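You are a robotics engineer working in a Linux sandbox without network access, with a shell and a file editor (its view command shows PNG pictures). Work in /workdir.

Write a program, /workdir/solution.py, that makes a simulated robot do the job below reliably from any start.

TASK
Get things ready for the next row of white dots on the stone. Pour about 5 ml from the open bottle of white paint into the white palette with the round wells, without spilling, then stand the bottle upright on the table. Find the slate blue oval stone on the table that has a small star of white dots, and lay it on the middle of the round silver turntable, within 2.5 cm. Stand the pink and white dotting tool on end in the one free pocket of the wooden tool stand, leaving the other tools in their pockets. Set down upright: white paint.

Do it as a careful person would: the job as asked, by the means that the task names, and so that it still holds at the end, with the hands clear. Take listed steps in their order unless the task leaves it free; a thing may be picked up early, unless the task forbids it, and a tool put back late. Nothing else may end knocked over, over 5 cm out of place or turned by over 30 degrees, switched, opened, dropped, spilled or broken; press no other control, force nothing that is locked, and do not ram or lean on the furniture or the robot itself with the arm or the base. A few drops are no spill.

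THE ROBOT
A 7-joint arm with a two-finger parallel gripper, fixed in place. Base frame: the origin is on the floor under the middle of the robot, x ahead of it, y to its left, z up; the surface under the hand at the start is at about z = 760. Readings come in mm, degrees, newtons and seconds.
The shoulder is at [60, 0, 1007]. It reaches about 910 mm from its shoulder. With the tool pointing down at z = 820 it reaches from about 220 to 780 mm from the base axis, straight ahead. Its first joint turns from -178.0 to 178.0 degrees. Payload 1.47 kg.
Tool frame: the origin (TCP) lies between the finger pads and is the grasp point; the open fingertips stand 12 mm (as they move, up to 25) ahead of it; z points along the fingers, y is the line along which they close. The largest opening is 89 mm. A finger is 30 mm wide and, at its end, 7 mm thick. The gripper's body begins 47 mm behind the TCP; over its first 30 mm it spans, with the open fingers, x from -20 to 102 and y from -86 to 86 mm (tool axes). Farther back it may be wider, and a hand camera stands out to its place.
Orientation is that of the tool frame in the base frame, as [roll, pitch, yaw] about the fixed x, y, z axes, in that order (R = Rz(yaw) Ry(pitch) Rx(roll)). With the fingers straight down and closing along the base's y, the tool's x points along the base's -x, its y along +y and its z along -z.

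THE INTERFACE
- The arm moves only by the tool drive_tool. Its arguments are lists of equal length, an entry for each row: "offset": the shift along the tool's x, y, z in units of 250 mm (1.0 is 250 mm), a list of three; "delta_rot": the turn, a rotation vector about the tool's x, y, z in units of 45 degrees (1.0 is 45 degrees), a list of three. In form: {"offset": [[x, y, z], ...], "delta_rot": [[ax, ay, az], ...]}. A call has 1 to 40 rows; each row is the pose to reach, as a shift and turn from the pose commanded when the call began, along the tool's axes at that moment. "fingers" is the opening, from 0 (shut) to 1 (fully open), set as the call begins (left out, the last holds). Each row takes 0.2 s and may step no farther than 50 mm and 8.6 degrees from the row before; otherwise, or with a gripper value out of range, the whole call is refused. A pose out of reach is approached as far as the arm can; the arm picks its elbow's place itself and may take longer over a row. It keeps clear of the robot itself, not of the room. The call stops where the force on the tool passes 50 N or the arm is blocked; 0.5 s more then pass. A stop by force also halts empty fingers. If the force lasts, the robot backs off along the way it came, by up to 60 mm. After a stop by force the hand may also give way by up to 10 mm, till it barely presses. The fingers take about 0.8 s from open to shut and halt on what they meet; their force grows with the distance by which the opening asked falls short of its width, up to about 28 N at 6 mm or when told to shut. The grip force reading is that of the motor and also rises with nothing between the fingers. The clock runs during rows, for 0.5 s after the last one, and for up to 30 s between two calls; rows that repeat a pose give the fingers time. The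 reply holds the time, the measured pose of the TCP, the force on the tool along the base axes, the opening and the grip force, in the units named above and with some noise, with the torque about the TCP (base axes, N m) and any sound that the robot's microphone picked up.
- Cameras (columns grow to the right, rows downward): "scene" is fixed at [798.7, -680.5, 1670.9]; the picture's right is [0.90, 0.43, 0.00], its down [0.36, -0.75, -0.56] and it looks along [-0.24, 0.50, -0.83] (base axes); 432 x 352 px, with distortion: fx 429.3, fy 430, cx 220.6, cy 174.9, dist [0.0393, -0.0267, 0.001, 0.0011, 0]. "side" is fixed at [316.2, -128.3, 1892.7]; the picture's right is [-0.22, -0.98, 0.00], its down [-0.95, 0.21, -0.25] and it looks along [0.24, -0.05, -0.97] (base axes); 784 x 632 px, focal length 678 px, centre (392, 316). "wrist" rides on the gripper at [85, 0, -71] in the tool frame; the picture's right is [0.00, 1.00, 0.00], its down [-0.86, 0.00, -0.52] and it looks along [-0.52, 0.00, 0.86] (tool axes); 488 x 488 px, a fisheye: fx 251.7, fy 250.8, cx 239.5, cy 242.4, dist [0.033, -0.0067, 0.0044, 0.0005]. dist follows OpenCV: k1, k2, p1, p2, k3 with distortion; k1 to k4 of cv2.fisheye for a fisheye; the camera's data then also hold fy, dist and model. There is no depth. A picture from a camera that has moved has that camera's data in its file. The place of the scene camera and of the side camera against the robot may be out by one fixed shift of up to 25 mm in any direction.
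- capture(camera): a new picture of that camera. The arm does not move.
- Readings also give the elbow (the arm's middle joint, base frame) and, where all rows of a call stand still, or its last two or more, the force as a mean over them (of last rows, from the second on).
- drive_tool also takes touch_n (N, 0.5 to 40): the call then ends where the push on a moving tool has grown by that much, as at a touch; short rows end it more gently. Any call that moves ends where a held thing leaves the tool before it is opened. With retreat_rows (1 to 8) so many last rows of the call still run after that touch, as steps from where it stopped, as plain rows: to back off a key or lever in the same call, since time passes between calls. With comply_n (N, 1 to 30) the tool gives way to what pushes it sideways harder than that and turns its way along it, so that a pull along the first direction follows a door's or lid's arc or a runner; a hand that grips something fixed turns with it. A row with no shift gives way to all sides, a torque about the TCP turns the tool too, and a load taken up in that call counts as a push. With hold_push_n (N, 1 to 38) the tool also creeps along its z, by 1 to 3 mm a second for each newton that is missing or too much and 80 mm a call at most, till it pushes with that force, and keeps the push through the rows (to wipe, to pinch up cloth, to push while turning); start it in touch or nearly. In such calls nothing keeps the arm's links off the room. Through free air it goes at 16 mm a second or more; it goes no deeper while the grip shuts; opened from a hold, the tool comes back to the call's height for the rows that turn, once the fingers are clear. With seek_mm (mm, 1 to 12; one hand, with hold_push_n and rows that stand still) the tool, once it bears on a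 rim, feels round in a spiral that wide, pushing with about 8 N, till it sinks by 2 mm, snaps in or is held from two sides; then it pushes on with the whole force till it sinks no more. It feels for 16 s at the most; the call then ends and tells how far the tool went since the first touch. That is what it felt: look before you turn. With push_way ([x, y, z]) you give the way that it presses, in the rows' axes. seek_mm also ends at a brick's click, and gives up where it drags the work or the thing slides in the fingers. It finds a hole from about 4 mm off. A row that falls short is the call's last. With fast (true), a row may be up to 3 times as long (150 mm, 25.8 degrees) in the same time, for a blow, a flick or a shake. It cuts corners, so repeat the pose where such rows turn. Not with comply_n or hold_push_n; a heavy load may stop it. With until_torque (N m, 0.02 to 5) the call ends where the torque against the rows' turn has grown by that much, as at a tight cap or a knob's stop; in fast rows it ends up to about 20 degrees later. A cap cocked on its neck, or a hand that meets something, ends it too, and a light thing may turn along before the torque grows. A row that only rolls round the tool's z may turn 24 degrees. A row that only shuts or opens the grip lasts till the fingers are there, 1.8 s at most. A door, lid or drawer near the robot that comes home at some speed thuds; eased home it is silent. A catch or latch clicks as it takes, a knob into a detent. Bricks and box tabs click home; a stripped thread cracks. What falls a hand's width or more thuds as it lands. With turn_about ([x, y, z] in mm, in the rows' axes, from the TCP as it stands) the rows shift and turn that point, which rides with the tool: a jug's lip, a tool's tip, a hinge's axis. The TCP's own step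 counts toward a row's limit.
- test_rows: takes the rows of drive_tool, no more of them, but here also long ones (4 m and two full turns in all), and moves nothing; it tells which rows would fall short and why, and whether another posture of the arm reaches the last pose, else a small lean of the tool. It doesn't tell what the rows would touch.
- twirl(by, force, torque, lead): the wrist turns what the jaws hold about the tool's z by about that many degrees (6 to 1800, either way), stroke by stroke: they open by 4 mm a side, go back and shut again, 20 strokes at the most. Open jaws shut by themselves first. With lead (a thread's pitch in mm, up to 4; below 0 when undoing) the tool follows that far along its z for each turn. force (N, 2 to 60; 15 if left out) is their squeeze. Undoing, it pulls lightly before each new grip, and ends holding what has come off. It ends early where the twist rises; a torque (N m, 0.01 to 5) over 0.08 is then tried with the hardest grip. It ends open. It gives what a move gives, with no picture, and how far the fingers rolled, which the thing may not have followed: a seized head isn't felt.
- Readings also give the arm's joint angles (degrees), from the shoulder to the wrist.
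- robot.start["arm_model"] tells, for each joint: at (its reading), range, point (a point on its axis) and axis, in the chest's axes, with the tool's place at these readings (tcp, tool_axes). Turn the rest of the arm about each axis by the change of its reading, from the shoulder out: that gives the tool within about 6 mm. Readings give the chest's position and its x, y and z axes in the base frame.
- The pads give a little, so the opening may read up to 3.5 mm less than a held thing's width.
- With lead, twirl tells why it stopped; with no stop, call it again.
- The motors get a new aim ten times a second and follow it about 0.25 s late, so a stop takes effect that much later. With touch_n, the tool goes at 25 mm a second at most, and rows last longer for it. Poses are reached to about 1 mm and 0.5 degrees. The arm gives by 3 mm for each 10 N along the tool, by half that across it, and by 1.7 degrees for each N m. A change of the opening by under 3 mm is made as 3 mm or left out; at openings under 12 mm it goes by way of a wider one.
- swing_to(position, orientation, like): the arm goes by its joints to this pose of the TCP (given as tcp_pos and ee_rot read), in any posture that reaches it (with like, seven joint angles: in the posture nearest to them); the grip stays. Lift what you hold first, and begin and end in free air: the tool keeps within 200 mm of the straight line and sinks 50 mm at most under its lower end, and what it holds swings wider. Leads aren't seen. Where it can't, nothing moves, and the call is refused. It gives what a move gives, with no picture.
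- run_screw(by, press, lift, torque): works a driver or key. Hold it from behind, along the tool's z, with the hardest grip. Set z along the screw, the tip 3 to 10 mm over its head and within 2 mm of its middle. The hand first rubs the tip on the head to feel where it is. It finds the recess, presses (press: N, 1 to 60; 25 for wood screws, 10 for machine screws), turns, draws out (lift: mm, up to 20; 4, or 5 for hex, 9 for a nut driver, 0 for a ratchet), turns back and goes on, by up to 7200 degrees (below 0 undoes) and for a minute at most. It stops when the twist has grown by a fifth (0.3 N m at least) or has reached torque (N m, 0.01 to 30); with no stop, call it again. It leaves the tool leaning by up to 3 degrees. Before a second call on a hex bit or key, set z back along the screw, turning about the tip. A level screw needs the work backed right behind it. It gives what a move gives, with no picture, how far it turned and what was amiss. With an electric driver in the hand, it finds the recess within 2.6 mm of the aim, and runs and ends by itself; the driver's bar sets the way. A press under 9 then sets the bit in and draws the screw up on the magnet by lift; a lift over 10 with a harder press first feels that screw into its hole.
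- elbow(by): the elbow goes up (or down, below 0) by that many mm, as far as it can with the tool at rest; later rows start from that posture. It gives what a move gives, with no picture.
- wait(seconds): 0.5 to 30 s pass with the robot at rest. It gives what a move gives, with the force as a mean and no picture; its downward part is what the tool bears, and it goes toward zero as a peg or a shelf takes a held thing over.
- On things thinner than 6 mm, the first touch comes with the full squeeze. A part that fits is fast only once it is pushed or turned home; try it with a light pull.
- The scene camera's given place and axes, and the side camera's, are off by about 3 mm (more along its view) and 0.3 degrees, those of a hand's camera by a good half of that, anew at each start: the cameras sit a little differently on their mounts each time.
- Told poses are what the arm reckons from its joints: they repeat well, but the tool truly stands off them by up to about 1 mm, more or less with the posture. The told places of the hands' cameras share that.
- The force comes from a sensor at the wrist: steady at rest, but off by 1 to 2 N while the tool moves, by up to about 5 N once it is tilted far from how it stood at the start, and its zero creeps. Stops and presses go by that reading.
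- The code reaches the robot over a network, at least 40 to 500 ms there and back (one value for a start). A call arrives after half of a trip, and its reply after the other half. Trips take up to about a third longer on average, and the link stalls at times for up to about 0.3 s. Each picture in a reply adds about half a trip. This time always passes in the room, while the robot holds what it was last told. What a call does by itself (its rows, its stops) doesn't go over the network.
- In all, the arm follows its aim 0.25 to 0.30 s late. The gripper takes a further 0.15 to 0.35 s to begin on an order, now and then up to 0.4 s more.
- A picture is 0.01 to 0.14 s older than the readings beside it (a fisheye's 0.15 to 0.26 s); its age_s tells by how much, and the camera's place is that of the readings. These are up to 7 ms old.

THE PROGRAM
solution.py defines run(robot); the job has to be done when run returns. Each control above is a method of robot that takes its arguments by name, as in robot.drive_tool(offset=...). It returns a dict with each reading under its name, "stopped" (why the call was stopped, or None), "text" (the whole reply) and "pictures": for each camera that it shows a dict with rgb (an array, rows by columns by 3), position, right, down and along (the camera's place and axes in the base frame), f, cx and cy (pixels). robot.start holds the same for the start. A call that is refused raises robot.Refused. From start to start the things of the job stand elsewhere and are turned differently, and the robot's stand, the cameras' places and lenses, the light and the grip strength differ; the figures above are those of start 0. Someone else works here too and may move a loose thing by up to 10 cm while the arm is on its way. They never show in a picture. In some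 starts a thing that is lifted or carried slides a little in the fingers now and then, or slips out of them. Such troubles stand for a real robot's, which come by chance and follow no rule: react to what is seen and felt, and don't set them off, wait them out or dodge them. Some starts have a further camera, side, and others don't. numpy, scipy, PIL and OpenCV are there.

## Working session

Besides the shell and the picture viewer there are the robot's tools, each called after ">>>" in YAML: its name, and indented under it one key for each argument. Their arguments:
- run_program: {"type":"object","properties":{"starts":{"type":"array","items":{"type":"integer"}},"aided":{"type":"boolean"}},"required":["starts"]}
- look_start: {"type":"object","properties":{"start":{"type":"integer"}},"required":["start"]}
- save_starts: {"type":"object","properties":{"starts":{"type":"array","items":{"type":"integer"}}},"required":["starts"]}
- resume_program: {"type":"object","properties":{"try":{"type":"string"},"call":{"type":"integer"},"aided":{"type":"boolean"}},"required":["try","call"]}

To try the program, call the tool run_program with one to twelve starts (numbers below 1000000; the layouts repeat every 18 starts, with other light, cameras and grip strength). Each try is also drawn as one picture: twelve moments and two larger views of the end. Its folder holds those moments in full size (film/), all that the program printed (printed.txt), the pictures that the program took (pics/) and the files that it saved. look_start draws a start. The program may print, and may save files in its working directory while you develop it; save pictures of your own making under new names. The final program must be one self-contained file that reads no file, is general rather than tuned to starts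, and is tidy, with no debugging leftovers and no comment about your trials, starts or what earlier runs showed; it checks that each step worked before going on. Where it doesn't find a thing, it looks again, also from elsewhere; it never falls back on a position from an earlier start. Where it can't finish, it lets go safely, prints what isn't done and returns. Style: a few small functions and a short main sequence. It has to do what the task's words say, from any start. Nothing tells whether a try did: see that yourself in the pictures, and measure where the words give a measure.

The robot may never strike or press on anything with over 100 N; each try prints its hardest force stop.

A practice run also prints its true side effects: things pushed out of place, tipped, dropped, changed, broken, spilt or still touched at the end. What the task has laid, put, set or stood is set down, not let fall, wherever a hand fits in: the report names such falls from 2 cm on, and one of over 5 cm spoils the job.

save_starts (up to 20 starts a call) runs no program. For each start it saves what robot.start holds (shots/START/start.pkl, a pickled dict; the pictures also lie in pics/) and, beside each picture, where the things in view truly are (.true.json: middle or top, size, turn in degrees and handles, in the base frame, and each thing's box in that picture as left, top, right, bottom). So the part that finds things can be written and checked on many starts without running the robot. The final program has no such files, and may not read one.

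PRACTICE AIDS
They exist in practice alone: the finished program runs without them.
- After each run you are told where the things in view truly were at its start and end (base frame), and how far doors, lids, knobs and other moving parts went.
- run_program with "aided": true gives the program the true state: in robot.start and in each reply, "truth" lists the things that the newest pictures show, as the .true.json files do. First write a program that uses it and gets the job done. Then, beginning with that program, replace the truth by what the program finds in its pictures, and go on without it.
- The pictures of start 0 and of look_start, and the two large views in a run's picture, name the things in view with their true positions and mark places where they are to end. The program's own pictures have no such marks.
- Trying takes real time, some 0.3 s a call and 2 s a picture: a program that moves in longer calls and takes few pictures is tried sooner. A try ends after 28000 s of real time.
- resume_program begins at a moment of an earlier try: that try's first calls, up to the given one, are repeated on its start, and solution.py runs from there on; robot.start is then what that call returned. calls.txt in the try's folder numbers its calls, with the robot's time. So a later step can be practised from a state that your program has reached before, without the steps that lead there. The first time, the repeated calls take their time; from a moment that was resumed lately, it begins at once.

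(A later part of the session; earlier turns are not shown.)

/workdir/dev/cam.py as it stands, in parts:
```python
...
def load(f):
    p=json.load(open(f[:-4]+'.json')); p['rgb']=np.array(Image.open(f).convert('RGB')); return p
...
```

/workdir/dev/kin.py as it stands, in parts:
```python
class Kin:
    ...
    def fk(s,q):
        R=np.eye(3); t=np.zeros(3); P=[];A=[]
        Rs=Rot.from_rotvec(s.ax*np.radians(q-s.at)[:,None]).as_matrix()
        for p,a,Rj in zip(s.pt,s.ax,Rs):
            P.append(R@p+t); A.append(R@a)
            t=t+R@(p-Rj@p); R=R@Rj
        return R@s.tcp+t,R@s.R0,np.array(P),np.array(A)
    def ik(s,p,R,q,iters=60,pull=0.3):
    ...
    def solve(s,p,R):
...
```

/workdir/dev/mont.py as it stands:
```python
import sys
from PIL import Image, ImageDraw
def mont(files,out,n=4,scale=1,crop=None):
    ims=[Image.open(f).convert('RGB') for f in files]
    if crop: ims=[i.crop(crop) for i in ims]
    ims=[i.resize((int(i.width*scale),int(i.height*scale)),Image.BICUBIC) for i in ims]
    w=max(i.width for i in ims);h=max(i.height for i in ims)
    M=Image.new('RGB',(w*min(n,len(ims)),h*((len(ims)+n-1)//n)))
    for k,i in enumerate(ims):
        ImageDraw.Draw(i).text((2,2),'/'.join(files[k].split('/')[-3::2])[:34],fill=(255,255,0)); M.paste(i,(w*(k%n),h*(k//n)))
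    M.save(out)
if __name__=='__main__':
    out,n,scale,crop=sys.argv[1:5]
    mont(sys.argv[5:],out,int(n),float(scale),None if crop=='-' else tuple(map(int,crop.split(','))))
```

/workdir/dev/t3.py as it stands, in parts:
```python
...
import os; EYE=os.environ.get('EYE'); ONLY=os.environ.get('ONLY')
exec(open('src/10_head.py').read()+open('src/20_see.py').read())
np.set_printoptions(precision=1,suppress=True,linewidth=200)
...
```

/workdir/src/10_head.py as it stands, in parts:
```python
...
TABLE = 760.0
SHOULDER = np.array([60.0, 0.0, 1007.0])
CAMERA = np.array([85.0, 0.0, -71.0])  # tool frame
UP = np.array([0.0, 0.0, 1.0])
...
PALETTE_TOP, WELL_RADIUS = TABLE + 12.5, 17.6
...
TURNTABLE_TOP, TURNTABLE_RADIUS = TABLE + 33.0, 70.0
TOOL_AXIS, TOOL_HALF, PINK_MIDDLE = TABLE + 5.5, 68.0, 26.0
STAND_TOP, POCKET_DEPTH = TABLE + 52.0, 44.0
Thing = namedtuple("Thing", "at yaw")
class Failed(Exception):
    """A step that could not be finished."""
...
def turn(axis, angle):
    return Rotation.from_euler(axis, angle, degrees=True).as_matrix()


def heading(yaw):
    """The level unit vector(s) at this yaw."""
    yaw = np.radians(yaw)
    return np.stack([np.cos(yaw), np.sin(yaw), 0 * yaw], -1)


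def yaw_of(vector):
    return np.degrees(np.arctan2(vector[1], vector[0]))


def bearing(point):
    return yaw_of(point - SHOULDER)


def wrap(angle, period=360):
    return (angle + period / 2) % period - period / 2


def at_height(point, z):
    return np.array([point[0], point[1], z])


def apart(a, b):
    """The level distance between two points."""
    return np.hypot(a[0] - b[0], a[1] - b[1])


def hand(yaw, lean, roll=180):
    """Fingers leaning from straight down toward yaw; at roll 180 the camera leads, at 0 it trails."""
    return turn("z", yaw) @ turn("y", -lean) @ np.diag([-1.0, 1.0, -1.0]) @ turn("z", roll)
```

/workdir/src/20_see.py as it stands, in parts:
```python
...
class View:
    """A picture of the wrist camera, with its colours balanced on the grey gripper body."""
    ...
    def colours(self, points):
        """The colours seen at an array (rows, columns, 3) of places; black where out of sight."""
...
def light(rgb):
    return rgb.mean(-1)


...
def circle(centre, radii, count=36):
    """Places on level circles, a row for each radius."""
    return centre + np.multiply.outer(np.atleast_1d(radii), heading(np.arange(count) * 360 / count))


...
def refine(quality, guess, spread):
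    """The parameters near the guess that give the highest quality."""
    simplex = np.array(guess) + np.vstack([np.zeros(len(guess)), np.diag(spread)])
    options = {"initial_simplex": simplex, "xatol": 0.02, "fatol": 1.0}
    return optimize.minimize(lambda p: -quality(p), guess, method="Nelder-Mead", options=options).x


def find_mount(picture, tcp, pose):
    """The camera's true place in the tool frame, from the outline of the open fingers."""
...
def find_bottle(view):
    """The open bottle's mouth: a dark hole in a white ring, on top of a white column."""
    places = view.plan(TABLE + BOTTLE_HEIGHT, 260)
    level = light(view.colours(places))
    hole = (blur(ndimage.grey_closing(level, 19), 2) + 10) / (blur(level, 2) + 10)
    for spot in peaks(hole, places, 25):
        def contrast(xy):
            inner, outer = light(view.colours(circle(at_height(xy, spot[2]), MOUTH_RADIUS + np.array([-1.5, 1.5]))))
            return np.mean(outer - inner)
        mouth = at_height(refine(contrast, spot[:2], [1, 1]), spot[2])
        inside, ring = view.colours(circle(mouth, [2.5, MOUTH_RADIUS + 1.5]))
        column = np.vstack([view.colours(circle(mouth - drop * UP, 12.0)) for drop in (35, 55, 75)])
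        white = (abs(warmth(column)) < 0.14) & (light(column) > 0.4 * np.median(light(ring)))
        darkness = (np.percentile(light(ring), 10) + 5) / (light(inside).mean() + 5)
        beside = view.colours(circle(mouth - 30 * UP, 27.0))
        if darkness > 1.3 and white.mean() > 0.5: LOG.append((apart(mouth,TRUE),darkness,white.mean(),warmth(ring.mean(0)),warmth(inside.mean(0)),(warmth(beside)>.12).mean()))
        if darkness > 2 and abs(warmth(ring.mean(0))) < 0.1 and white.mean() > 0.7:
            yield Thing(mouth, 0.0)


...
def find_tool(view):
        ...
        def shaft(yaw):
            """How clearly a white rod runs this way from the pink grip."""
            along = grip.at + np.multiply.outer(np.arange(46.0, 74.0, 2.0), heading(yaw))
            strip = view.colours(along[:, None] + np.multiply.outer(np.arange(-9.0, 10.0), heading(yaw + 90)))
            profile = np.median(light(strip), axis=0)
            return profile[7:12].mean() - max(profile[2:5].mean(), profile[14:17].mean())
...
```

```bash
cd /workdir; cat > dev/sim.py <<'E'
import pickle,json,glob
exec(open('src/10_head.py').read())
Rot=Rotation
def unit(v): return np.asarray(v,float)/np.linalg.norm(v)
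exec(open('dev/kin.py').read())
np.set_printoptions(precision=0,suppress=True,linewidth=200)
K=Kin(pickle.load(open('shots/0/start.pkl','rb')))
LAY=[]
for s in range(18):
    T={}
    for f in glob.glob(f'shots/{s}/pics/*.true.json'):
        for t in json.load(open(f))['things']: T[t['name']]=t
    g=lambda n:np.array(T[n].get('centre',T[n].get('top')),float)
    LAY.append(dict(bottle=g('white paint bottle'),well=g('paint palette')+20.75*heading(T['paint palette']['yaw']),stone=g('slate blue oval stone'),tool=g('pink and white dotting tool'),pocket=g('free tool stand pocket'),turntable=g('turntable top'),centre=g('turntable top')+[40,270,-33],T=T))
def path(q,poses):
    """returns list of (q at pose, err, min margin along the way, lowest wrist z, max joint step)"""
    out=[]
    for p,R in poses:
        p0,R0,_,_=K.fk(q); rv=Rot.from_matrix(R0.T@R).as_rotvec()
        n=int(max(1,np.linalg.norm(p-p0)/35,np.degrees(np.linalg.norm(rv))/7))+1
        m=999;low=9999;err=0;dq=0
        for t in np.arange(1,n+1)/n:
            q2,e=K.ik(p0+(p-p0)*t,R0@Rot.from_rotvec(rv*t).as_matrix(),q,iters=12,pull=0); dq=max(dq,abs(q2-q).max()); q=q2
            m=min(m,(q-K.lo).min(),(K.hi-q).min()); P=K.fk(q)[2]; low=min(low,P[4:,2].min()); err=max(err,e)
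        out.append((q,err,m,low,dq))
    return out
def polar(az,r,z): return at_height(SHOULDER+r*heading(az),z)
HOME=K.ik(polar(10,400,1100),hand(10,20),[10,0,0,100,0,60,0])[0]
E
cat > dev/t8.py <<'E'
exec(open('dev/sim.py').read())
print(HOME); t,R,P,A=K.fk(HOME); print(t); print(P); print(A*100)
def pour(well,psi,spin,tau,h,G=70):
    B=turn('z',psi)@turn('y',tau); R=B@hand(-spin,G)
    lip=at_height(well,h); return lip-B@[7,0,45]-R[:,2]*5,R
for s,L in enumerate(LAY):
    b=L['bottle']; r=apart(b,SHOULDER)
    off=np.clip(np.degrees(np.arccos(np.clip((r*r+232**2-430**2)/(2*r*232),-1,1))),45,100)
    az=bearing(b)+off; Rl=hand(az,25); R=hand(az,70); g=at_height(b,815)-5*R[:,2]
    w=L['well']; psi=bearing(w)+80
    poses=[(at_height(b,1060)-Rl@CAMERA,Rl),(g-80*R[:,2]+[0,0,60],R),(g-80*R[:,2],R),(g,R),(g+[0,0,120],R),pour(w,psi,30,0,990),pour(w,psi,30,65,900),pour(w,psi,30,80,815),pour(w,psi,30,98,805)]
    o=path(HOME,poses)
    print(s,int(r),int(off),'err %.0f margin %.0f low %.0f dq %.0f'%(max(x[1] for x in o),min(x[2] for x in o),min(x[3] for x in o),max(x[4] for x in o)),o[3][0],o[5][0],o[-1][0],K.fk(o[6][0])[2][5]-L['centre'])
E
python dev/t8.py
```

```text
[ 10. -31.   0. 130.  -0.  61.   0.]
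[ 454.   69. 1100.]
[[  60.   -0. 1007.]
 [  60.   -0. 1007.]
 [ -89.  -26. 1258.]
 [ -45.  -19. 1285.]
 [ 301.   42. 1306.]
 [ 301.   42. 1306.]
 [ 403.   60. 1241.]]
[[  0.   0. 100.]
 [-17.  98.   0.]
 [-51.  -9.  86.]
 [-17.  98.   0.]
 [ 97.  17. -16.]
 [-17.  98.  -0.]
 [ 34.   6. -94.]]
0 245 100 err 6 margin 3 low 868 dq 18 [ 106.  -39. -121.  143.   14.   71. -142.] [ 129.  -51. -126.   90.   51.   33. -110.] [ 172.  -48. -162.   81.  -69.   49.  -28.] [-30. 116. 314.]
1 428 74 err 0 margin 16 low 868 dq 8 [  32.   32.  -33.  127.   78.   92. -159.] [  23.   49.  -36.   80.  106.   74. -115.] [ 59.  81. -73.  73.  49.  43. -87.] [-59.  52. 318.]
2 227 100 err 1 margin 3 low 868 dq 18 [ 100.  -40. -118.  146.   10.   71. -141.] [ 115.  -43. -114.  112.   59.   30. -120.] [ 172.  -33. -160.  106.  -75.   45.  -17.] [-118.   47.  314.]
3 472 65 err 0 margin 20 low 868 dq 8 [  49.   28.  -15.  128.   83.   79. -155.] [  30.   42.  -28.   87.  100.   70. -119.] [ 73.  74. -66.  83.  40.  35. -85.] [-71.  43. 318.]
4 357 91 err 0 margin 8 low 868 dq 8 [  43.   34.  -38.  126.   63.  100. -167.] [  28.   39.  -47.  102.  107.   79. -123.] [ 67.  77. -74.  97.  57.  36. -97.] [-66. 133. 322.]
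5 372 87 err 0 margin 10 low 868 dq 8 [  38.   34.  -38.  126.   66.   99. -165.] [  52.   22.  -38.  117.   98.   72. -131.] [103.  58. -65. 118.  36.  19. -87.] [-279.   62.  319.]
6 197 100 err 13 margin 3 low 868 dq 14 [  86.  -46. -113.  150.    0.   71. -135.] [ 139.  -57. -118.   92.   38.   28. -104.] [ 172.  -54. -140.   81.  -85.   61.  -26.] [-31. -21. 316.]
7 409 78 err 0 margin 14 low 868 dq 8 [  29.   34.  -39.  127.   75.   97. -161.] [  41.   29.  -37.  109.  101.   73. -128.] [ 88.  65. -66. 108.  42.  25. -90.] [-153.   74.  320.]
8 510 56 err 0 margin 22 low 868 dq 9 [  35.   29.  -16.  127.   94.   74. -153.] [  22.   35.  -26.   97.   99.   69. -124.] [ 70.  67. -63.  95.  35.  29. -84.] [-79.  15. 318.]
9 679 45 err 0 margin 32 low 868 dq 26 [  17.   48.   30.   99.   89.   39. -143.] [ -13.    9.   19.  130.   88.   60. -135.] [ 36.  18.  -5. 127. -73.  34.  -9.] [-239. -122.  314.]
10 495 60 err 0 margin 21 low 868 dq 9 [  41.   28.  -15.  127.   89.   76. -154.] [  38.   26.  -21.  108.   96.   67. -128.] [ 94.  57. -60. 108.  24.  21. -78.] [-197.   33.  317.]
11 483 62 err 0 margin 21 low 868 dq 12 [  34.   29.  -22.  127.   88.   80. -154.] [  33.   17.  -28.  122.   95.   68. -133.] [ 93.  49. -63. 125.  15.  14. -72.] [-213.  -21.  315.]
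12 362 89 err 0 margin 10 low 868 dq 7 [  49.   32.  -33.  126.   62.   97. -165.] [  38.   35.  -42.  103.  104.   76. -125.] [ 81.  72. -70. 100.  50.  31. -94.] [-108.   46.  321.]
13 347 93 err 0 margin 8 low 868 dq 7 [  52.   32.  -33.  126.   59.   98. -167.] [  45.   32.  -41.  107.  102.   75. -127.] [ 90.  69. -68. 105.  47.  28. -93.] [-152.   44.  321.]
14 585 45 err 0 margin 23 low 868 dq 12 [  36.   32.    6.  120.  104.   57. -152.] [  19.   21.   -8.  114.   92.   63. -131.] [ 86.  48. -57. 116.   4.  16. -64.] [-234.    4.  315.]
15 604 45 err 0 margin 25 low 868 dq 12 [  28.   34.    8.  116.  103.   55. -150.] [  10.   45.   -6.   77.   89.   60. -116.] [ 57.  70. -56.  72.  22.  36. -74.] [-21.  41. 316.]
16 445 70 err 0 margin 18 low 868 dq 8 [  43.   29.  -23.  127.   79.   85. -157.] [  28.   39.  -33.   94.  102.   73. -122.] [ 71.  73. -67.  90.  43.  33. -89.] [-118.   83.  319.]
17 464 66 err 0 margin 20 low 868 dq 8 [  50.   28.  -16.  128.   82.   80. -155.] [  24.   39.  -33.   93.  102.   73. -122.] [ 67.  73. -68.  90.  44.  34. -89.] [-55.  48. 319.]
```

```bash
cd /workdir; cat > dev/t9.py <<'E'
exec(open('dev/sim.py').read())
for s in (0,2,1,6,5,9):
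    L=LAY[s]; k=L['pocket']; print(s,k,round(bearing(k)))
    for az in (-25,-15,0,8):
      for phi in (88,):
        R=hand(az,phi); g=at_height(k,848)-20*R[:,2]
        res=[]
        for sg in (1,-1):
          for q3 in (0,30,-30):
            like=[bearing(k)-q3,40,q3,100,150*sg,50,-160*sg]
            top=g-100*heading(az)+[0,0,160]
            q,e=K.ik(top,R,like,pull=0)
            if e>1: continue
            o=path(q,[(g+[0,0,70],R),(g,R),(g-60*heading(az),R)])
            res.append((min(x[2] for x in o),max(x[1] for x in o),o[1][0],K.fk(o[1][0])[2][[3,5,6],2],sg,q3))
        res.sort(key=lambda r:-r[0]+r[1]*10)
        for r in res[:3]: print('   ',az,phi,'m %.0f e %.0f'%r[:2],*r[2:])
E
python dev/t9.py
```

```text
0 [ 862. -258.  768.] -18
    -25 88 m 5 e 0 [ -18.   59.    3.   75. -167.   43.  168.] [1113.  932.  854.] -1 0
    -25 88 m 3 e 2 [ -14.   59.   -3.   75. -166.   42.  172.] [1113.  933.  854.] -1 -30
    -25 88 m 3 e 8 [ -32.   62.   23.   76. -172.   45.  155.] [1103.  926.  854.] -1 30
    0 88 m 16 e 0 [  -5.   64.  -27.   75.  159.   53. -143.] [1093.  918.  854.] 1 -30
    0 88 m 16 e 0 [ -21.   61.   -3.   73.  148.   47. -155.] [1105.  926.  854.] 1 0
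    0 88 m 3 e 0 [ -37.   64.   22.   70.  138.   38. -167.] [1094.  931.  854.] 1 30
    8 88 m 27 e 0 [  -9.   66.  -26.   71.  148.   59. -137.] [1083.  913.  854.] 1 -30
    8 88 m 23 e 0 [ -24.   63.   -2.   69.  135.   51. -147.] [1093.  921.  854.] 1 0
    8 88 m 14 e 0 [ -39.   66.   23.   67.  121.   40. -155.] [1082.  926.  854.] 1 30
2 [ 862. -158.  768.] -11
    -25 88 m 10 e 0 [ -27.   59.   27.   84. -165.   54.  148.] [1119.  922.  854.] -1 30
    -25 88 m 10 e 0 [  -9.   55.    2.   83. -156.   49.  162.] [1132.  930.  854.] -1 0
    -25 88 m 3 e 2 [   4.   56.  -15.   82. -151.   44.  172.] [1127.  933.  854.] -1 -30
    -15 88 m 3 e 11 [ -13.   54.    4.   84. -172.   47.  172.] [1137.  933.  854.] -1 0
    -15 88 m 3 e 24 [ -20.   55.   12.   85. -172.   47.  167.] [1134.  931.  853.] -1 30
    0 88 m 7 e 0 [ -13.   55.   -2.   84.  161.   48. -165.] [1134.  931.  854.] 1 0
    0 88 m 6 e 0 [   6.   59.  -27.   85.  169.   52. -150.] [1120.  923.  854.] 1 -30
    0 88 m 3 e 3 [ -22.   55.    9.   83.  157.   46. -172.] [1132.  933.  854.] 1 30
    8 88 m 18 e 0 [   2.   60.  -27.   83.  157.   58. -144.] [1114.  919.  854.] 1 -30
    8 88 m 15 e 0 [ -16.   56.   -2.   81.  147.   51. -157.] [1127.  927.  854.] 1 0
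    8 88 m 3 e 0 [ -33.   59.   23.   79.  138.   42. -169.] [1115.  932.  854.] 1 30
1 [912.  -8. 768.] -1
    -25 88 m 25 e 0 [  -9.   68.   26.   68. -150.   57.  137.] [1075.  912.  854.] -1 30
    -25 88 m 23 e 0 [   5.   65.    2.   66. -137.   49.  147.] [1084.  921.  854.] -1 0
    -25 88 m 13 e 0 [  19.   68.  -22.   63. -123.   39.  155.] [1074.  926.  854.] -1 -30
    -15 88 m 13 e 0 [   1.   62.    3.   70. -154.   44.  158.] [1098.  928.  854.] -1 0
    -15 88 m 12 e 0 [ -14.   65.   27.   71. -163.   49.  144.] [1086.  919.  854.] -1 30
    -15 88 m 3 e 2 [  17.   65.  -21.   68. -145.   37.  171.] [1088.  932.  854.] -1 -30
    8 88 m 7 e 0 [  -1.   61.   -3.   71.  164.   42. -166.] [1102.  931.  854.] 1 0
    8 88 m 3 e 1 [  15.   65.  -27.   72.  172.   45. -150.] [1090.  923.  854.] 1 -30
    8 88 m 3 e 2 [  -7.   62.    7.   70.  161.   40. -172.] [1101.  933.  854.] 1 30
6 [862.  -8. 768.] -1
    -25 88 m 24 e 0 [ -12.   58.   27.   86. -151.   64.  142.] [1121.  917.  854.] -1 30
    -25 88 m 18 e 0 [   6.   55.    2.   84. -139.   55.  153.] [1133.  925.  854.] -1 0
    -25 88 m 8 e 0 [  24.   58.  -23.   82. -129.   45.  164.] [1120.  930.  854.] -1 -30
    -15 88 m 11 e 0 [ -17.   56.   27.   89. -164.   57.  149.] [1130.  922.  854.] -1 30
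    -15 88 m 10 e 0 [   2.   52.    2.   88. -156.   51.  163.] [1144.  930.  854.] -1 0
    -15 88 m 3 e 2 [  16.   54.  -14.   87. -151.   47.  172.] [1139.  933.  854.] -1 -30
    8 88 m 4 e 0 [  -2.   52.   -2.   89.  165.   50. -169.] [1148.  932.  854.] 1 0
    8 88 m 3 e 2 [  18.   56.  -27.   90.  172.   53. -154.] [1134.  925.  854.] 1 -30
    8 88 m 3 e 6 [  -6.   52.    3.   89.  164.   49. -172.] [1147.  933.  854.] 1 30
5 [912.  92. 768.] 6
    -25 88 m 33 e 0 [   1.   72.   26.   60. -142.   61.  131.] [1054.  907.  854.] -1 30
    -25 88 m 30 e 0 [  14.   69.    2.   58. -126.   52.  138.] [1061.  914.  854.] -1 0
    -25 88 m 24 e 0 [  26.   72.  -23.   56. -108.   41.  144.] [1052.  918.  854.] -1 -30
    -15 88 m 21 e 0 [  -4.   68.   27.   67. -154.   53.  138.] [1074.  914.  854.] -1 30
    -15 88 m 20 e 0 [  10.   65.    3.   65. -142.   46.  149.] [1084.  923.  854.] -1 0
    -15 88 m 9 e 0 [  24.   68.  -22.   63. -129.   37.  159.] [1074.  928.  854.] -1 -30
    0 88 m 4 e 0 [   6.   62.    3.   69. -169.   40.  169.] [1098.  932.  854.] -1 0
    0 88 m 3 e 1 [   9.   62.   -2.   69. -167.   39.  172.] [1098.  932.  854.] -1 -30
    0 88 m 3 e 11 [  -6.   64.   20.   69. -172.   41.  157.] [1091.  927.  854.] -1 30
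9 [862. 142. 768.] 10
    -25 88 m 37 e 0 [   5.   65.   26.   75. -138.   70.  134.] [1090.  910.  854.] -1 30
    -25 88 m 29 e 0 [  20.   62.    2.   73. -123.   60.  142.] [1100.  917.  854.] -1 0
    -25 88 m 23 e 0 [  36.   65.  -24.   71. -107.   47.  148.] [1089.  921.  854.] -1 -30
    -15 88 m 25 e 0 [  -1.   61.   26.   82. -150.   63.  141.] [1110.  916.  854.] -1 30
    -15 88 m 20 e 0 [  17.   57.    2.   80. -138.   54.  151.] [1122.  924.  854.] -1 0
    -15 88 m 10 e 0 [  34.   61.  -23.   78. -126.   43.  161.] [1109.  929.  854.] -1 -30
    0 88 m 6 e 0 [  11.   54.    2.   85. -163.   48.  167.] [1137.  931.  854.] -1 0
    0 88 m 5 e 0 [  -8.   58.   27.   86. -170.   52.  151.] [1123.  924.  854.] -1 30
    0 88 m 3 e 5 [  18.   54.   -6.   84. -160.   47.  172.] [1136.  933.  854.] -1 -30
```

```bash
cd /workdir; ls runs/007_start46/pics | tr '\n' ' '; cat runs/007_start46/printed.txt | cut -c1-150 | head -30; grep -n KEY dev/*.py | head -3; f=($(ls runs/007_start46/pics/*wrist*.png)); python dev/mont.py v/m.png 5 1.9 140,120,340,320 ${f[@]: -10}
```

```text
000_scene.json 000_scene.png 000_side.json 000_side.png 000_wrist.json 000_wrist.png 011_wrist.json 011_wrist.png 013_wrist.json 013_wrist.png 015_wrist.json 015_wrist.png 018_wrist.json 018_wrist.png 020_wrist.json 020_wrist.png 022_wrist.json 022_wrist.png 025_wrist.json 025_wrist.png 027_wrist.json 027_wrist.png 029_wrist.json 029_wrist.png 032_wrist.json 032_wrist.png 034_wrist.json 034_wrist.png 036_wrist.json 036_wrist.png 039_wrist.json 039_wrist.png 041_wrist.json 041_wrist.png 043_wrist.json 043_wrist.png 046_wrist.json 046_wrist.png 048_wrist.json 048_wrist.png 051_wrist.json 051_wrist.png 053_wrist.json 053_wrist.png 056_wrist.json 056_wrist.png 058_wrist.json 058_wrist.png 061_wrist.json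 061_wrist.png t 19.299731016159058 11.2
t 38.131245136260986 17.8
68 [1.26 0.63 0.6  0.58 0.55 0.54 0.55 0.52 0.52 0.49 0.5  0.49 0.42 0.27] 41
69 [1.28 0.65 0.61 0.59 0.58 0.57 0.55 0.54 0.52 0.52 0.52 0.5  0.48 0.37] 48
70 [1.28 0.68 0.64 0.6  0.6  0.58 0.55 0.57 0.53 0.55 0.53 0.52 0.48 0.39] 56
71 [1.28 0.64 0.61 0.59 0.57 0.57 0.55 0.53 0.53 0.51 0.51 0.5  0.53 0.42] 64
72 [1.23 0.66 0.63 0.58 0.56 0.56 0.55 0.55 0.53 0.53 0.51 0.51 0.52 0.44] 72
73 [1.25 0.66 0.62 0.59 0.58 0.57 0.55 0.54 0.54 0.52 0.51 0.51 0.52 0.45] 80
74 [1.28 0.66 0.61 0.6  0.59 0.56 0.56 0.55 0.54 0.54 0.52 0.53 0.56 0.48] 89
75 [1.3  0.7  0.65 0.62 0.6  0.59 0.58 0.59 0.59 0.55 0.54 0.55 0.54 0.49] 97
76 [1.29 0.71 0.66 0.61 0.61 0.61 0.58 0.59 0.57 0.57 0.56 0.61 0.72 0.54] 105
77 [1.32 0.71 0.68 0.64 0.62 0.62 0.6  0.61 0.58 0.58 0.57 0.71 0.84 0.59] 113
78 [1.31 0.73 0.69 0.67 0.66 0.62 0.62 0.61 0.59 0.6  0.58 0.68 0.84 0.58] 121
79 [1.3  0.72 0.68 0.65 0.65 0.62 0.63 0.61 0.6  0.68 0.89 1.02 0.93 0.6 ] 129
80 [1.28 0.73 0.69 0.67 0.65 0.63 0.6  0.63 0.6  0.64 0.88 1.01 0.94 0.61] 137
81 [1.25 0.74 0.68 0.66 0.68 0.8  0.96 1.02 0.99 0.93 0.82 0.77 0.78 0.77] 146
82 [1.26 0.8  0.85 0.92 0.97 0.99 1.03 0.94 0.88 0.91 0.93 0.9  0.83 0.77] 153
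83 [179.9, 13.0, -48.3] 45.4 164
84 [179.9, 14.0, -47.9] 48.1 175
85 [179.8, 14.8, -48.4] 50.7 190
86 [-179.6, 16.1, -47.7] 53.4 204
t 251.70673942565918 59.1
dev/e3.py:4:    spot=KEY[robot.start['pictures']['scene']['f']]
```

View /workdir/v/m.png

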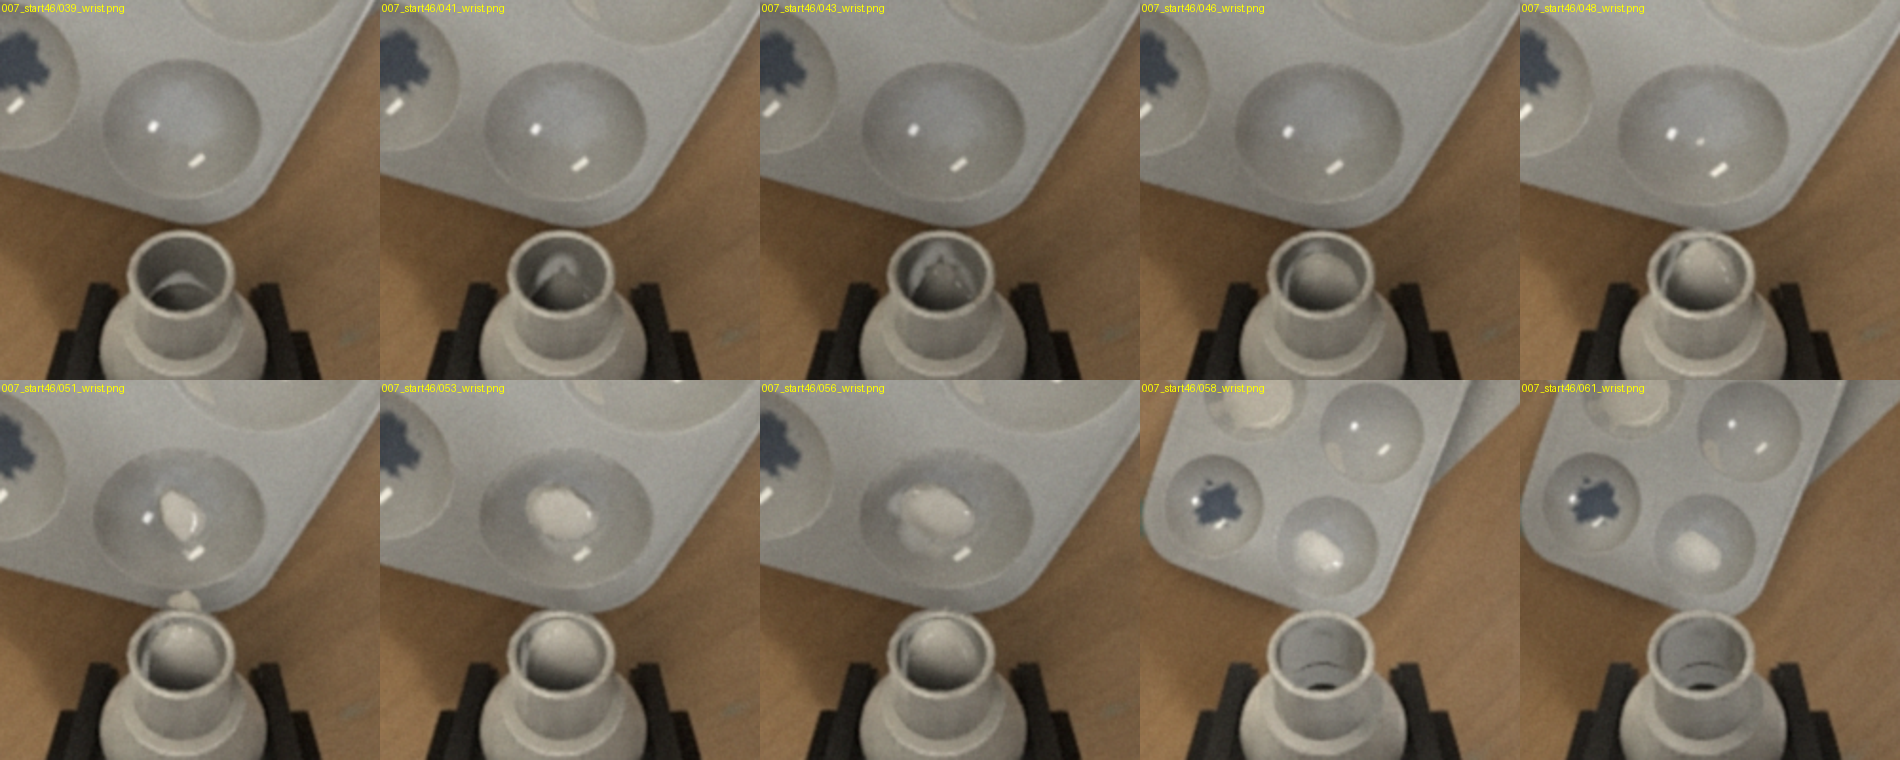

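```bash
cd /workdir; for d in 007_start28 007_start64 007_start82 005_start10; do echo $d $(ls runs/$d/pics/*wrist*.png | wc -l); done; fs=(); for d in 007_start64 007_start82; do f=($(ls runs/$d/pics/*wrist*.png)); fs+=(${f[@]: -8}); done; python dev/mont.py v/m.png 8 1.5 160,130,320,310 ${fs[@]}
```

```text
007_start28 9
007_start64 18
007_start82 18
005_start10 24
```

View /workdir/v/m.png

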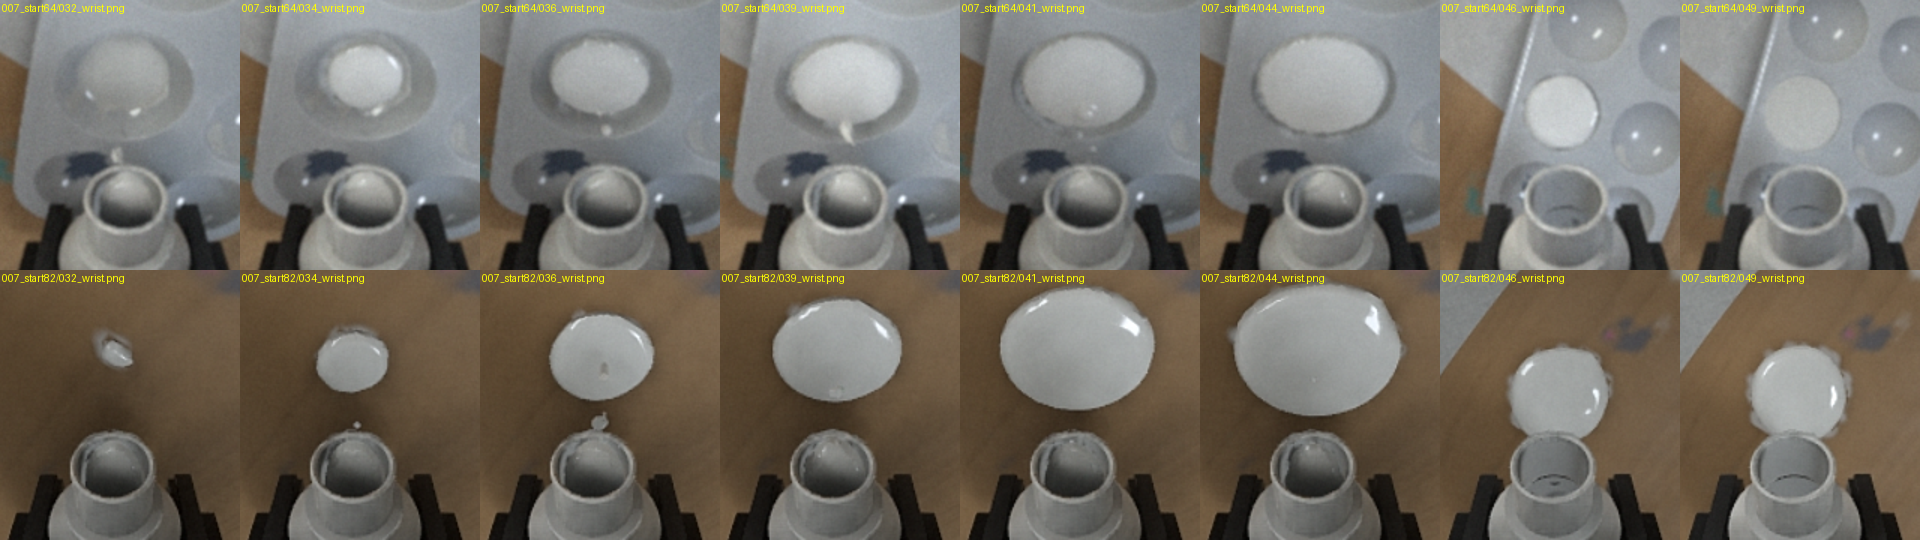

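```bash
cd /workdir; python - <<'E'
s=open('src/20_see.py').read()
import re
s=re.sub(r'\n *(if darkness > 1.3[^\n]*)?LOG\.append[^\n]*','',s)
s=s.replace("        beside = view.colours(circle(mouth - 30 * UP, 27.0))\n","")
s=s.replace("if darkness > 2 and abs","if darkness > (3 if apart(mouth, view.eye) < 50 else 1.9) and abs")
s=s.replace("and white.mean() > 0.7:","\\\n                and white.mean() > 0.7:")
s=s.replace("along = grip.at + np.multiply","along = grip.at + 2 * UP + np.multiply")
s+='''def find_held_mouth(view, tcp, pose):
    """The middle of the held bottle's mouth in the tool frame, and how clearly its ring shows."""
    rings = circle(0, [5.2, 7.4, 9.8]) @ HOLD

    def contrast(mouth):
        inner, ring, outer = np.log(light(view.colours(tcp + (mouth + rings) @ pose.T)) + 10)
        return np.mean(np.minimum(ring - inner, 0.5) + np.minimum(ring - outer, 0.25))
    guesses = [MOUTH + slide * HOLD[2] + (0, side, out) for slide in range(-18, 7, 2)
               for side in (-1, 1) for out in range(-8, 9, 2)]
    mouth = max((refine(contrast, g, [1, 1, 1]) for g in sorted(guesses, key=contrast)[-3:]), key=contrast)
    return mouth, contrast(mouth)


def fit_disc(view, centre, radii, sign, band=0.8):
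    """The level disc near this centre that is most clearly lighter (sign 1) or darker (-1) than its border."""
    def contrast(disc):
        rings = circle(at_height(disc, centre[2]), np.clip(disc[2], *radii) + np.array([-band, band]), 48)
        inner, outer = np.log(light(view.colours(rings)) + 10)
        return np.mean(np.tanh(sign * (inner - outer) / 0.08))
    guesses = [(centre[0] + x, centre[1] + y, radius) for x in range(-4, 5, 2) for y in range(-4, 5, 2)
               for radius in np.arange(radii[0], radii[1] + 0.1, 1.0)]
    disc = max((refine(contrast, g, [0.7] * 3) for g in sorted(guesses, key=contrast)[-3:]), key=contrast)
    return at_height(disc, centre[2]), np.clip(disc[2], *radii), contrast(disc)


'''
open('src/20_see.py','w').write(s)
h=open('src/10_head.py').read()
h=h.replace("68.0, 26.0","68.0, 27.0")
h+='''HOLD = hand(0, 70)  # the hand on the upright bottle
MOUTH = HOLD.T @ (45 * UP) + (0, 0, 5)  # the held bottle's mouth in the tool frame


'''
open('src/10_head.py','w').write(h)
E
cat > src/30_move.py <<'E'
# ---------------------------------------------------------------- moving

def between(start, end, step=35.0):
    """Evenly spaced poses after start up to end, step mm or a fifth as many degrees apart."""
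    spin = Rotation.from_matrix(start[1].T @ end[1]).as_rotvec(degrees=True)
    count = int(max(np.linalg.norm(end[0] - start[0]), 5 * np.linalg.norm(spin)) / step) + 1
    return [(start[0] + t * (end[0] - start[0]), start[1] @ Rotation.from_rotvec(t * spin, degrees=True).as_matrix())
            for t in np.arange(1, count + 1) / count]


def raised(pose, by):
    return pose[0] + by * UP, pose[1]


def fingertip(opening):
    """How far the fingertips stand ahead of the TCP at this opening."""
    return np.sqrt(55 ** 2 - (opening / 2 - 8.9) ** 2) - 30


def lookout(yaw, reach=400, z=1100, lean=20):
    return at_height(SHOULDER + reach * heading(yaw), z), hand(yaw, lean)


def above(point, z=1020):
    """The pose that brings the camera straight over a point."""
    pose = hand(bearing(point), 25)
    return at_height(point, z) - pose @ CAMERA, pose


class Joints:
    """The arm's kinematics, to try a route before driving it."""

    def __init__(self, start):
        model, chest = start["arm_model"], np.array(start["chest position"])
        self.zero, self.limits = np.array(model["at"]), np.array(model["range"]).T
        self.points, self.axes = np.array(model["point"]) + chest, np.array(model["axis"])
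        self.tool = np.array(model["tcp"]) + chest, Rotation.from_matrix(np.array(model["tool_axes"]).T).as_matrix()

    def forward(self, angles):
        """The tool's pose, and a point on each joint's axis with that axis."""
        turns = Rotation.from_rotvec(self.axes * (angles - self.zero)[:, None], degrees=True).as_matrix()
        shift, frame, points, axes = np.zeros(3), np.eye(3), [], []
        for point, axis, joint in zip(self.points, self.axes, turns):
            points.append(frame @ point + shift)
            axes.append(frame @ axis)
            shift, frame = shift + frame @ (point - joint @ point), frame @ joint
        return (frame @ self.tool[0] + shift, frame @ self.tool[1]), np.array(points), np.array(axes)

    def toward(self, angles, pose, rounds):
        """The angles that the arm takes for this pose from these, and by how much it misses."""
        for _ in range(rounds):
            (tcp, frame), points, axes = self.forward(angles)
            miss = np.append((pose[0] - tcp) / 300, Rotation.from_matrix(pose[1] @ frame.T).as_rotvec())
            slopes = np.vstack([np.cross(axes, tcp - points).T / 300, axes.T])
            step = np.degrees(slopes.T @ np.linalg.solve(slopes @ slopes.T + 1e-3 * np.eye(6), miss))
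            angles = np.clip(angles + step / max(1, abs(step).max() / 20), *self.limits)
        return angles, 300 * np.linalg.norm(miss)

    def room(self, angles, route):
        """The least room, roughly in degrees, that the joints and the wrist keep along a route."""
        least = np.inf
        for end in route:
            for pose in between(self.forward(angles)[0], end):
                before, (angles, miss) = angles, self.toward(angles, pose, 3)
                least = min(least, (angles - self.limits[0]).min(), (self.limits[1] - angles).min(),
                            angles[3] - 33, 40 - abs(angles - before).max(), 30 - 5 * miss,
                            (self.forward(angles)[1][5, 2] - TABLE - 70) / 2)
                if least < 0:
                    return least
        return least

    def postures(self, pose):
        """Joint angles for a pose, with the elbow up or out to either side."""
        yaw = bearing(pose[0])
        roll = wrap(yaw - yaw_of(pose[1][:, 0]))
        for swivel in (0, 35, -35, 70, -70):
            angles, miss = self.toward(np.array([yaw - swivel, 15, swivel, 110, -roll / 2, 60, roll]), pose, 30)
            if miss < 1:
                yield angles


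class Arm:
    """The robot with its last readings."""

    def __init__(self, robot):
        self.robot, self.joints, self.holding = robot, Joints(robot.start), False
        self.note(robot.start)
        self.home()
        self.drive([self.pose] * 2, fingers=1.0)
        self.mount = find_mount(self.picture(), *self.pose)

    def note(self, reply):
        frame = Rotation.from_euler("xyz", reply["ee_rot"], degrees=True).as_matrix()
        self.pose = np.array(reply["tcp_pos"], float), frame
        self.angles, self.opening = np.array(reply["joint angles"], float), reply["opening"]
        return reply.get("stopped")

    def picture(self):
        return self.robot.capture(camera="wrist")["pictures"]["wrist"]

    def look(self):
        return View(self.picture(), self.pose[0] + self.pose[1] @ self.mount)

    def drive(self, rows, base=None, **options):
        """Runs through poses, reckoned from base or the measured pose; gives why it was stopped."""
        for first in range(0, len(rows), 40):
            (tcp, frame), part = base or self.pose, rows[first:first + 40]
            offset = [(frame.T @ (p - tcp) / 250).tolist() for p, _ in part]
            spin = [(Rotation.from_matrix(frame.T @ r).as_rotvec(degrees=True) / 45).tolist() for _, r in part]
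            stopped, base = self.note(self.robot.drive_tool(offset=offset, delta_rot=spin, **options)), part[-1]
            if stopped:
                return stopped
        return None

    def move(self, *route, step=35.0, **options):
        """Goes along a route through free air and settles at its end."""
        rows = [self.pose]
        for end in route:
            rows += between(rows[-1], end, step)
        stopped = self.drive(rows[1:] + rows[-1:] * 2, **options)
        if stopped or np.linalg.norm(self.pose[0] - route[-1][0]) > 8:
            raise Failed(f"the arm fell short ({stopped})")

    def feel(self, pose, force, step=3.0):
        """Creeps toward a pose; gives whether a touch ended that."""
        return bool(self.drive(between(self.pose, pose, step), touch_n=force))

    def grip(self, width):
        """Shuts the fingers on a thing that is about this wide."""
        self.drive([self.pose] * 2, fingers=0.0)
        self.holding = True
        self.check_hold(width)

    def check_hold(self, width):
        if not max(width - 7, 2.5) < self.opening < width + 6:
            raise Failed("the fingers hold nothing of the right width")

    def release(self, by=12.0):
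        self.drive([self.pose] * 3, fingers=min(1.0, (self.opening + by) / 89))
        self.holding = False

    def swing(self, pose, angles):
        """Changes posture high up and near the base, away from the things on the table."""
        tcp, frame = self.pose
        if tcp[2] < 1000 or apart(tcp, SHOULDER) > 520:
            near = SHOULDER + heading(bearing(tcp)) * min(apart(tcp, SHOULDER), 480)
            self.move((at_height(tcp, max(tcp[2], 950)), frame), (at_height(near, max(tcp[2], 1030)), frame))
        orientation = Rotation.from_matrix(pose[1]).as_euler("xyz", degrees=True)
        if self.note(self.robot.swing_to(position=pose[0].tolist(), orientation=orientation.tolist(),
                                         like=angles.tolist())):
            raise Failed("the arm was stopped in a swing")

    def home(self, yaw=10):
        self.swing(lookout(yaw), self.joints.toward(np.array([yaw, -30, 0, 130, 0, 60, 0]), lookout(yaw), 20)[0])

    def choose(self, routes, may_swing=True):
        """The first route that the joints allow, with the arm in a posture for it; None if there is none."""
        for need in (12, 4):
            for route in routes:
                if self.joints.room(self.angles, route) > need:
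                    return route
            for route in routes if may_swing else []:
                for angles in self.joints.postures(route[0]):
                    if self.joints.room(angles, route) > need:
                        self.swing(route[0], angles)
                        return route
        return None


E
cat > dev/t10.py <<'E'
import pickle,json,glob,time,sys
exec(open('dev/sim.py').read())
exec(open('src/20_see.py').read()+open('src/30_move.py').read()+open('src/40_jobs.py').read())
st=pickle.load(open('shots/0/start.pkl','rb'))
class Fake(Arm):
    def __init__(s): s.joints=Joints(st); s.angles=HOME.copy(); s.sw=0
    def swing(s,pose,angles): s.angles=angles; s.sw=1
    def go(s,*route):
        for e in route:
            for p in between(s.joints.forward(s.angles)[0],e): s.angles=s.joints.toward(s.angles,p,3)[0]
rng=np.random.default_rng(0)
def jit(p,on):
    if not on: return p
    return p+heading(rng.uniform(0,360))*rng.uniform(50,100)
what=sys.argv[1]; on=int(sys.argv[2])
for s,L in enumerate(LAY):
    a=Fake(); t0=time.time(); extra=''
    if what=='bottle':
        b=jit(at_height(L['bottle'],860),on); b[0]=max(b[0],L['centre'][0]-385); w=jit(at_height(L['well'],PALETTE_TOP),on)
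        a.go(lookout(45,300,1100,5)); routes=bottle_routes(b,w); extra=b[:2],w[:2]
    if what=='stone':
        b=jit(L['stone'],on); a.go(above(L['turntable']),above(b)); routes=stone_routes(Thing(b,3 if not on else rng.uniform(0,180)),L['turntable']); extra=b[:2],
    if what=='tool':
        b=jit(at_height(L['tool'],TOOL_AXIS),on); a.go(lookout(bearing(L['pocket']),712,930,40),above(b)); routes=tool_routes(Thing(b,184),at_height(L['pocket'],STAND_TOP)); extra=b[:2],
    r=a.choose(routes)
    print(s,*extra,'none' if r is None else ([i for i,x in enumerate(routes) if x is r][0],a.sw,round(a.joints.room(a.angles,r))),'%.1fs'%(time.time()-t0))
E
cat > src/40_jobs.py <<'E'
# ---------------------------------------------------------------- routes

def pouring(well, tilt, mouth=MOUTH, rise=0.0):
    """The pose with the tilted bottle's lip over the well; its foot and the fingers just clear the palette."""
    yaw = bearing(well) + 80
    bottle = turn("z", yaw) @ turn("y", tilt)
    pose = bottle @ turn("z", -30) @ HOLD
    cos, sin = np.cos(np.radians(tilt)), np.sin(np.radians(tilt))
    lip = well - 2 * heading(yaw) + (rise + max(100 * cos + 10 * sin + 15, 38 * cos + 25 * sin + 7)) * UP
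    return lip - bottle @ (7, 0, 0) - pose @ mouth, pose


def short_of(well):
    """Where the camera sees the whole palette past the half tilted bottle."""
    tcp, pose = pouring(well, 50, rise=50)
    return tcp - 100 * heading(bearing(well) + 70), pose


def bottle_routes(mouth, well):
    """Routes from high over the bottle by its grasp to the pour, the likeliest first."""
    routes = []
    likely = np.interp(apart(mouth, SHOULDER), [300, 600], [90, 45])
    for skew in sorted(range(30, 121, 15), key=lambda s: abs(s - likely))[:4]:
        yaw = bearing(mouth) + skew
        pose = turn("z", yaw) @ HOLD
        grasp = mouth - pose @ MOUTH, pose
        routes.append([(grasp[0] + 200 * UP - 60 * heading(yaw), pose), raised(grasp, 90), grasp, raised(grasp, 110),
                       short_of(well), pouring(well, 60, rise=30), pouring(well, 80), pouring(well, 100)])
    return routes


def pinch(point, yaw, lean, opening, ground=TABLE):
    """The pose with the fingers' lowest corner on the ground, and their pads on both sides of a point just above."""
    pose = hand(yaw, lean)
    corner = point - heading(yaw) * np.interp(lean, [0, 8, 30], [15, 12, 5])
    return at_height(corner, ground) - pose @ (-15, 0, fingertip(opening)), pose


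def stone_routes(stone, turntable, ground=TABLE):
    """Routes from over the stone by its grasp to the turntable; far stones are taken with more lean."""
    routes = []
    yaw = bearing(stone.at) + wrap(stone.yaw - bearing(stone.at), 180)
    likely = np.interp(apart(stone.at, SHOULDER), [520, 680], [10, 32])
    for lean in (likely, likely + 10):
        grasp = pinch(stone.at, yaw, lean, 53, ground)
        laid = pinch(turntable, bearing(turntable), lean, 53, TURNTABLE_TOP)
        routes.append([raised(grasp, 90), grasp, (at_height(grasp[0], laid[0][2] + 16), grasp[1]),
                       raised(laid, 16), laid, raised(laid, 90)])
    return routes


def tool_routes(tool, pocket):
    """Routes from over the tool by its grasp to the pocket, with the hand pitched up till the pink end hangs down."""
    routes = []
    yaw = tool.yaw + 180
    sides = (1, -1) if bearing(pocket) < -14 else (-1, 1)
    for side, skew, lean in [(side, skew, lean) for side in sides for skew in (25, 17) for lean in (0, 4)]:
        grasp = pinch(tool.at + 15 * heading(yaw), yaw, lean, 8)
        tip = grasp[1].T @ (tool.at + TOOL_HALF * heading(tool.yaw) - grasp[0])
        final = bearing(pocket) + side * skew

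        def hanging(back, more, pitch):
            pose = hand(final + side * more, lean + 89)
            tcp = pocket + 12 * UP - back * heading(final + side * more) - pose @ tip
            return tcp + back / 8 * UP, hand(final + side * more, lean + pitch)
        over = hanging(0, 0, 89)
        routes.append([(grasp[0] + 70 * UP - 70 * heading(yaw), grasp[1]), raised(grasp, 25), grasp, raised(grasp, 40),
                       hanging(170, 30, 45), hanging(130, 20, 89), hanging(70, 0, 89), over,
                       raised(over, -12 - POCKET_DEPTH)])
    return routes


E
for w in bottle stone tool; do echo $w; python dev/t10.py $w 0 | paste - - - ; done
```

```text
bottle
0 [279. 112.] [783.   4.] (0, 1, 13) 0.9s	1 [426. 222.] [788. 185.] (2, 0, 12) 0.6s	2 [261. 107.] [691.  51.] (2, 1, 14) 2.0s
3 [285. 415.] [717. 309.] (0, 0, 20) 0.3s	4 [335. 228.] [727.  82.] (0, 1, 13) 0.7s	5 [368. 210.] [542. 358.] (0, 1, 14) 0.4s
6 [238.  85.] [759. 183.] (0, 1, 9) 3.5s	7 [434. 166.] [632. 288.] (0, 1, 17) 0.6s	8 [431. 351.] [716. 208.] (0, 0, 24) 0.3s
9 [461. 548.] [537. 246.] (0, 0, 26) 0.3s	10 [362. 393.] [572. 388.] (0, 0, 22) 0.2s	11 [428. 313.] [572. 267.] (0, 0, 20) 0.2s
12 [292. 279.] [681. 240.] (0, 1, 14) 0.7s	13 [266. 280.] [630. 310.] (0, 1, 14) 0.7s	14 [360. 503.] [597. 302.] (0, 0, 27) 0.3s
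15 [432. 476.] [774. 253.] (0, 0, 25) 0.2s	16 [346. 342.] [725. 226.] (0, 0, 17) 0.3s	17 [279. 410.] [740. 179.] (0, 0, 19) 0.3s
stone
0 [622. -18.] (0, 0, 30) 0.2s	1 [568. 198.] (0, 0, 30) 0.1s	2 [511. -38.] (0, 0, 29) 0.1s
3 [530.  88.] (0, 0, 30) 0.1s	4 [531. -38.] (0, 0, 30) 0.1s	5 [710. 342.] (0, 0, 30) 0.2s
6 [517. 194.] (0, 0, 30) 0.2s	7 [766. 263.] (0, 0, 29) 0.2s	8 [527. 163.] (0, 0, 30) 0.2s
9 [521. 402.] (0, 0, 27) 0.2s	10 [553. 149.] (0, 0, 30) 0.1s	11 [780. 261.] (0, 0, 27) 0.2s
12 [511.  77.] (0, 0, 30) 0.2s	13 [528. 116.] (0, 0, 30) 0.1s	14 [727. 267.] (0, 0, 29) 0.1s
15 [571. 194.] (0, 0, 30) 0.2s	16 [608. 191.] (0, 0, 29) 0.2s	17 [742. -11.] (0, 0, 29) 0.1s
tool
0 [ 703. -206.] (0, 1, 14) 0.9s	1 [753.  44.] (0, 0, 9) 4.4s	2 [ 703. -106.] (0, 1, 17) 1.0s
3 [703. 144.] (0, 1, 12) 0.7s	4 [ 703. -106.] (0, 1, 17) 1.1s	5 [753. 144.] (1, 0, 5) 2.8s
6 [703.  44.] (0, 1, 18) 1.2s	7 [703.  94.] (0, 1, 18) 1.4s	8 [703.  94.] (0, 1, 18) 1.1s
9 [703. 194.] (0, 1, 13) 0.7s	10 [703. 194.] (0, 1, 13) 0.9s	11 [703. 144.] (0, 1, 12) 0.7s
12 [703.  94.] (0, 1, 18) 0.9s	13 [703. 144.] (0, 1, 12) 0.7s	14 [753. 144.] (1, 0, 5) 2.6s
15 [703.  94.] (0, 1, 18) 1.0s	16 [753.  44.] (0, 0, 9) 4.3s	17 [703.  44.] (0, 1, 18) 1.0s
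```

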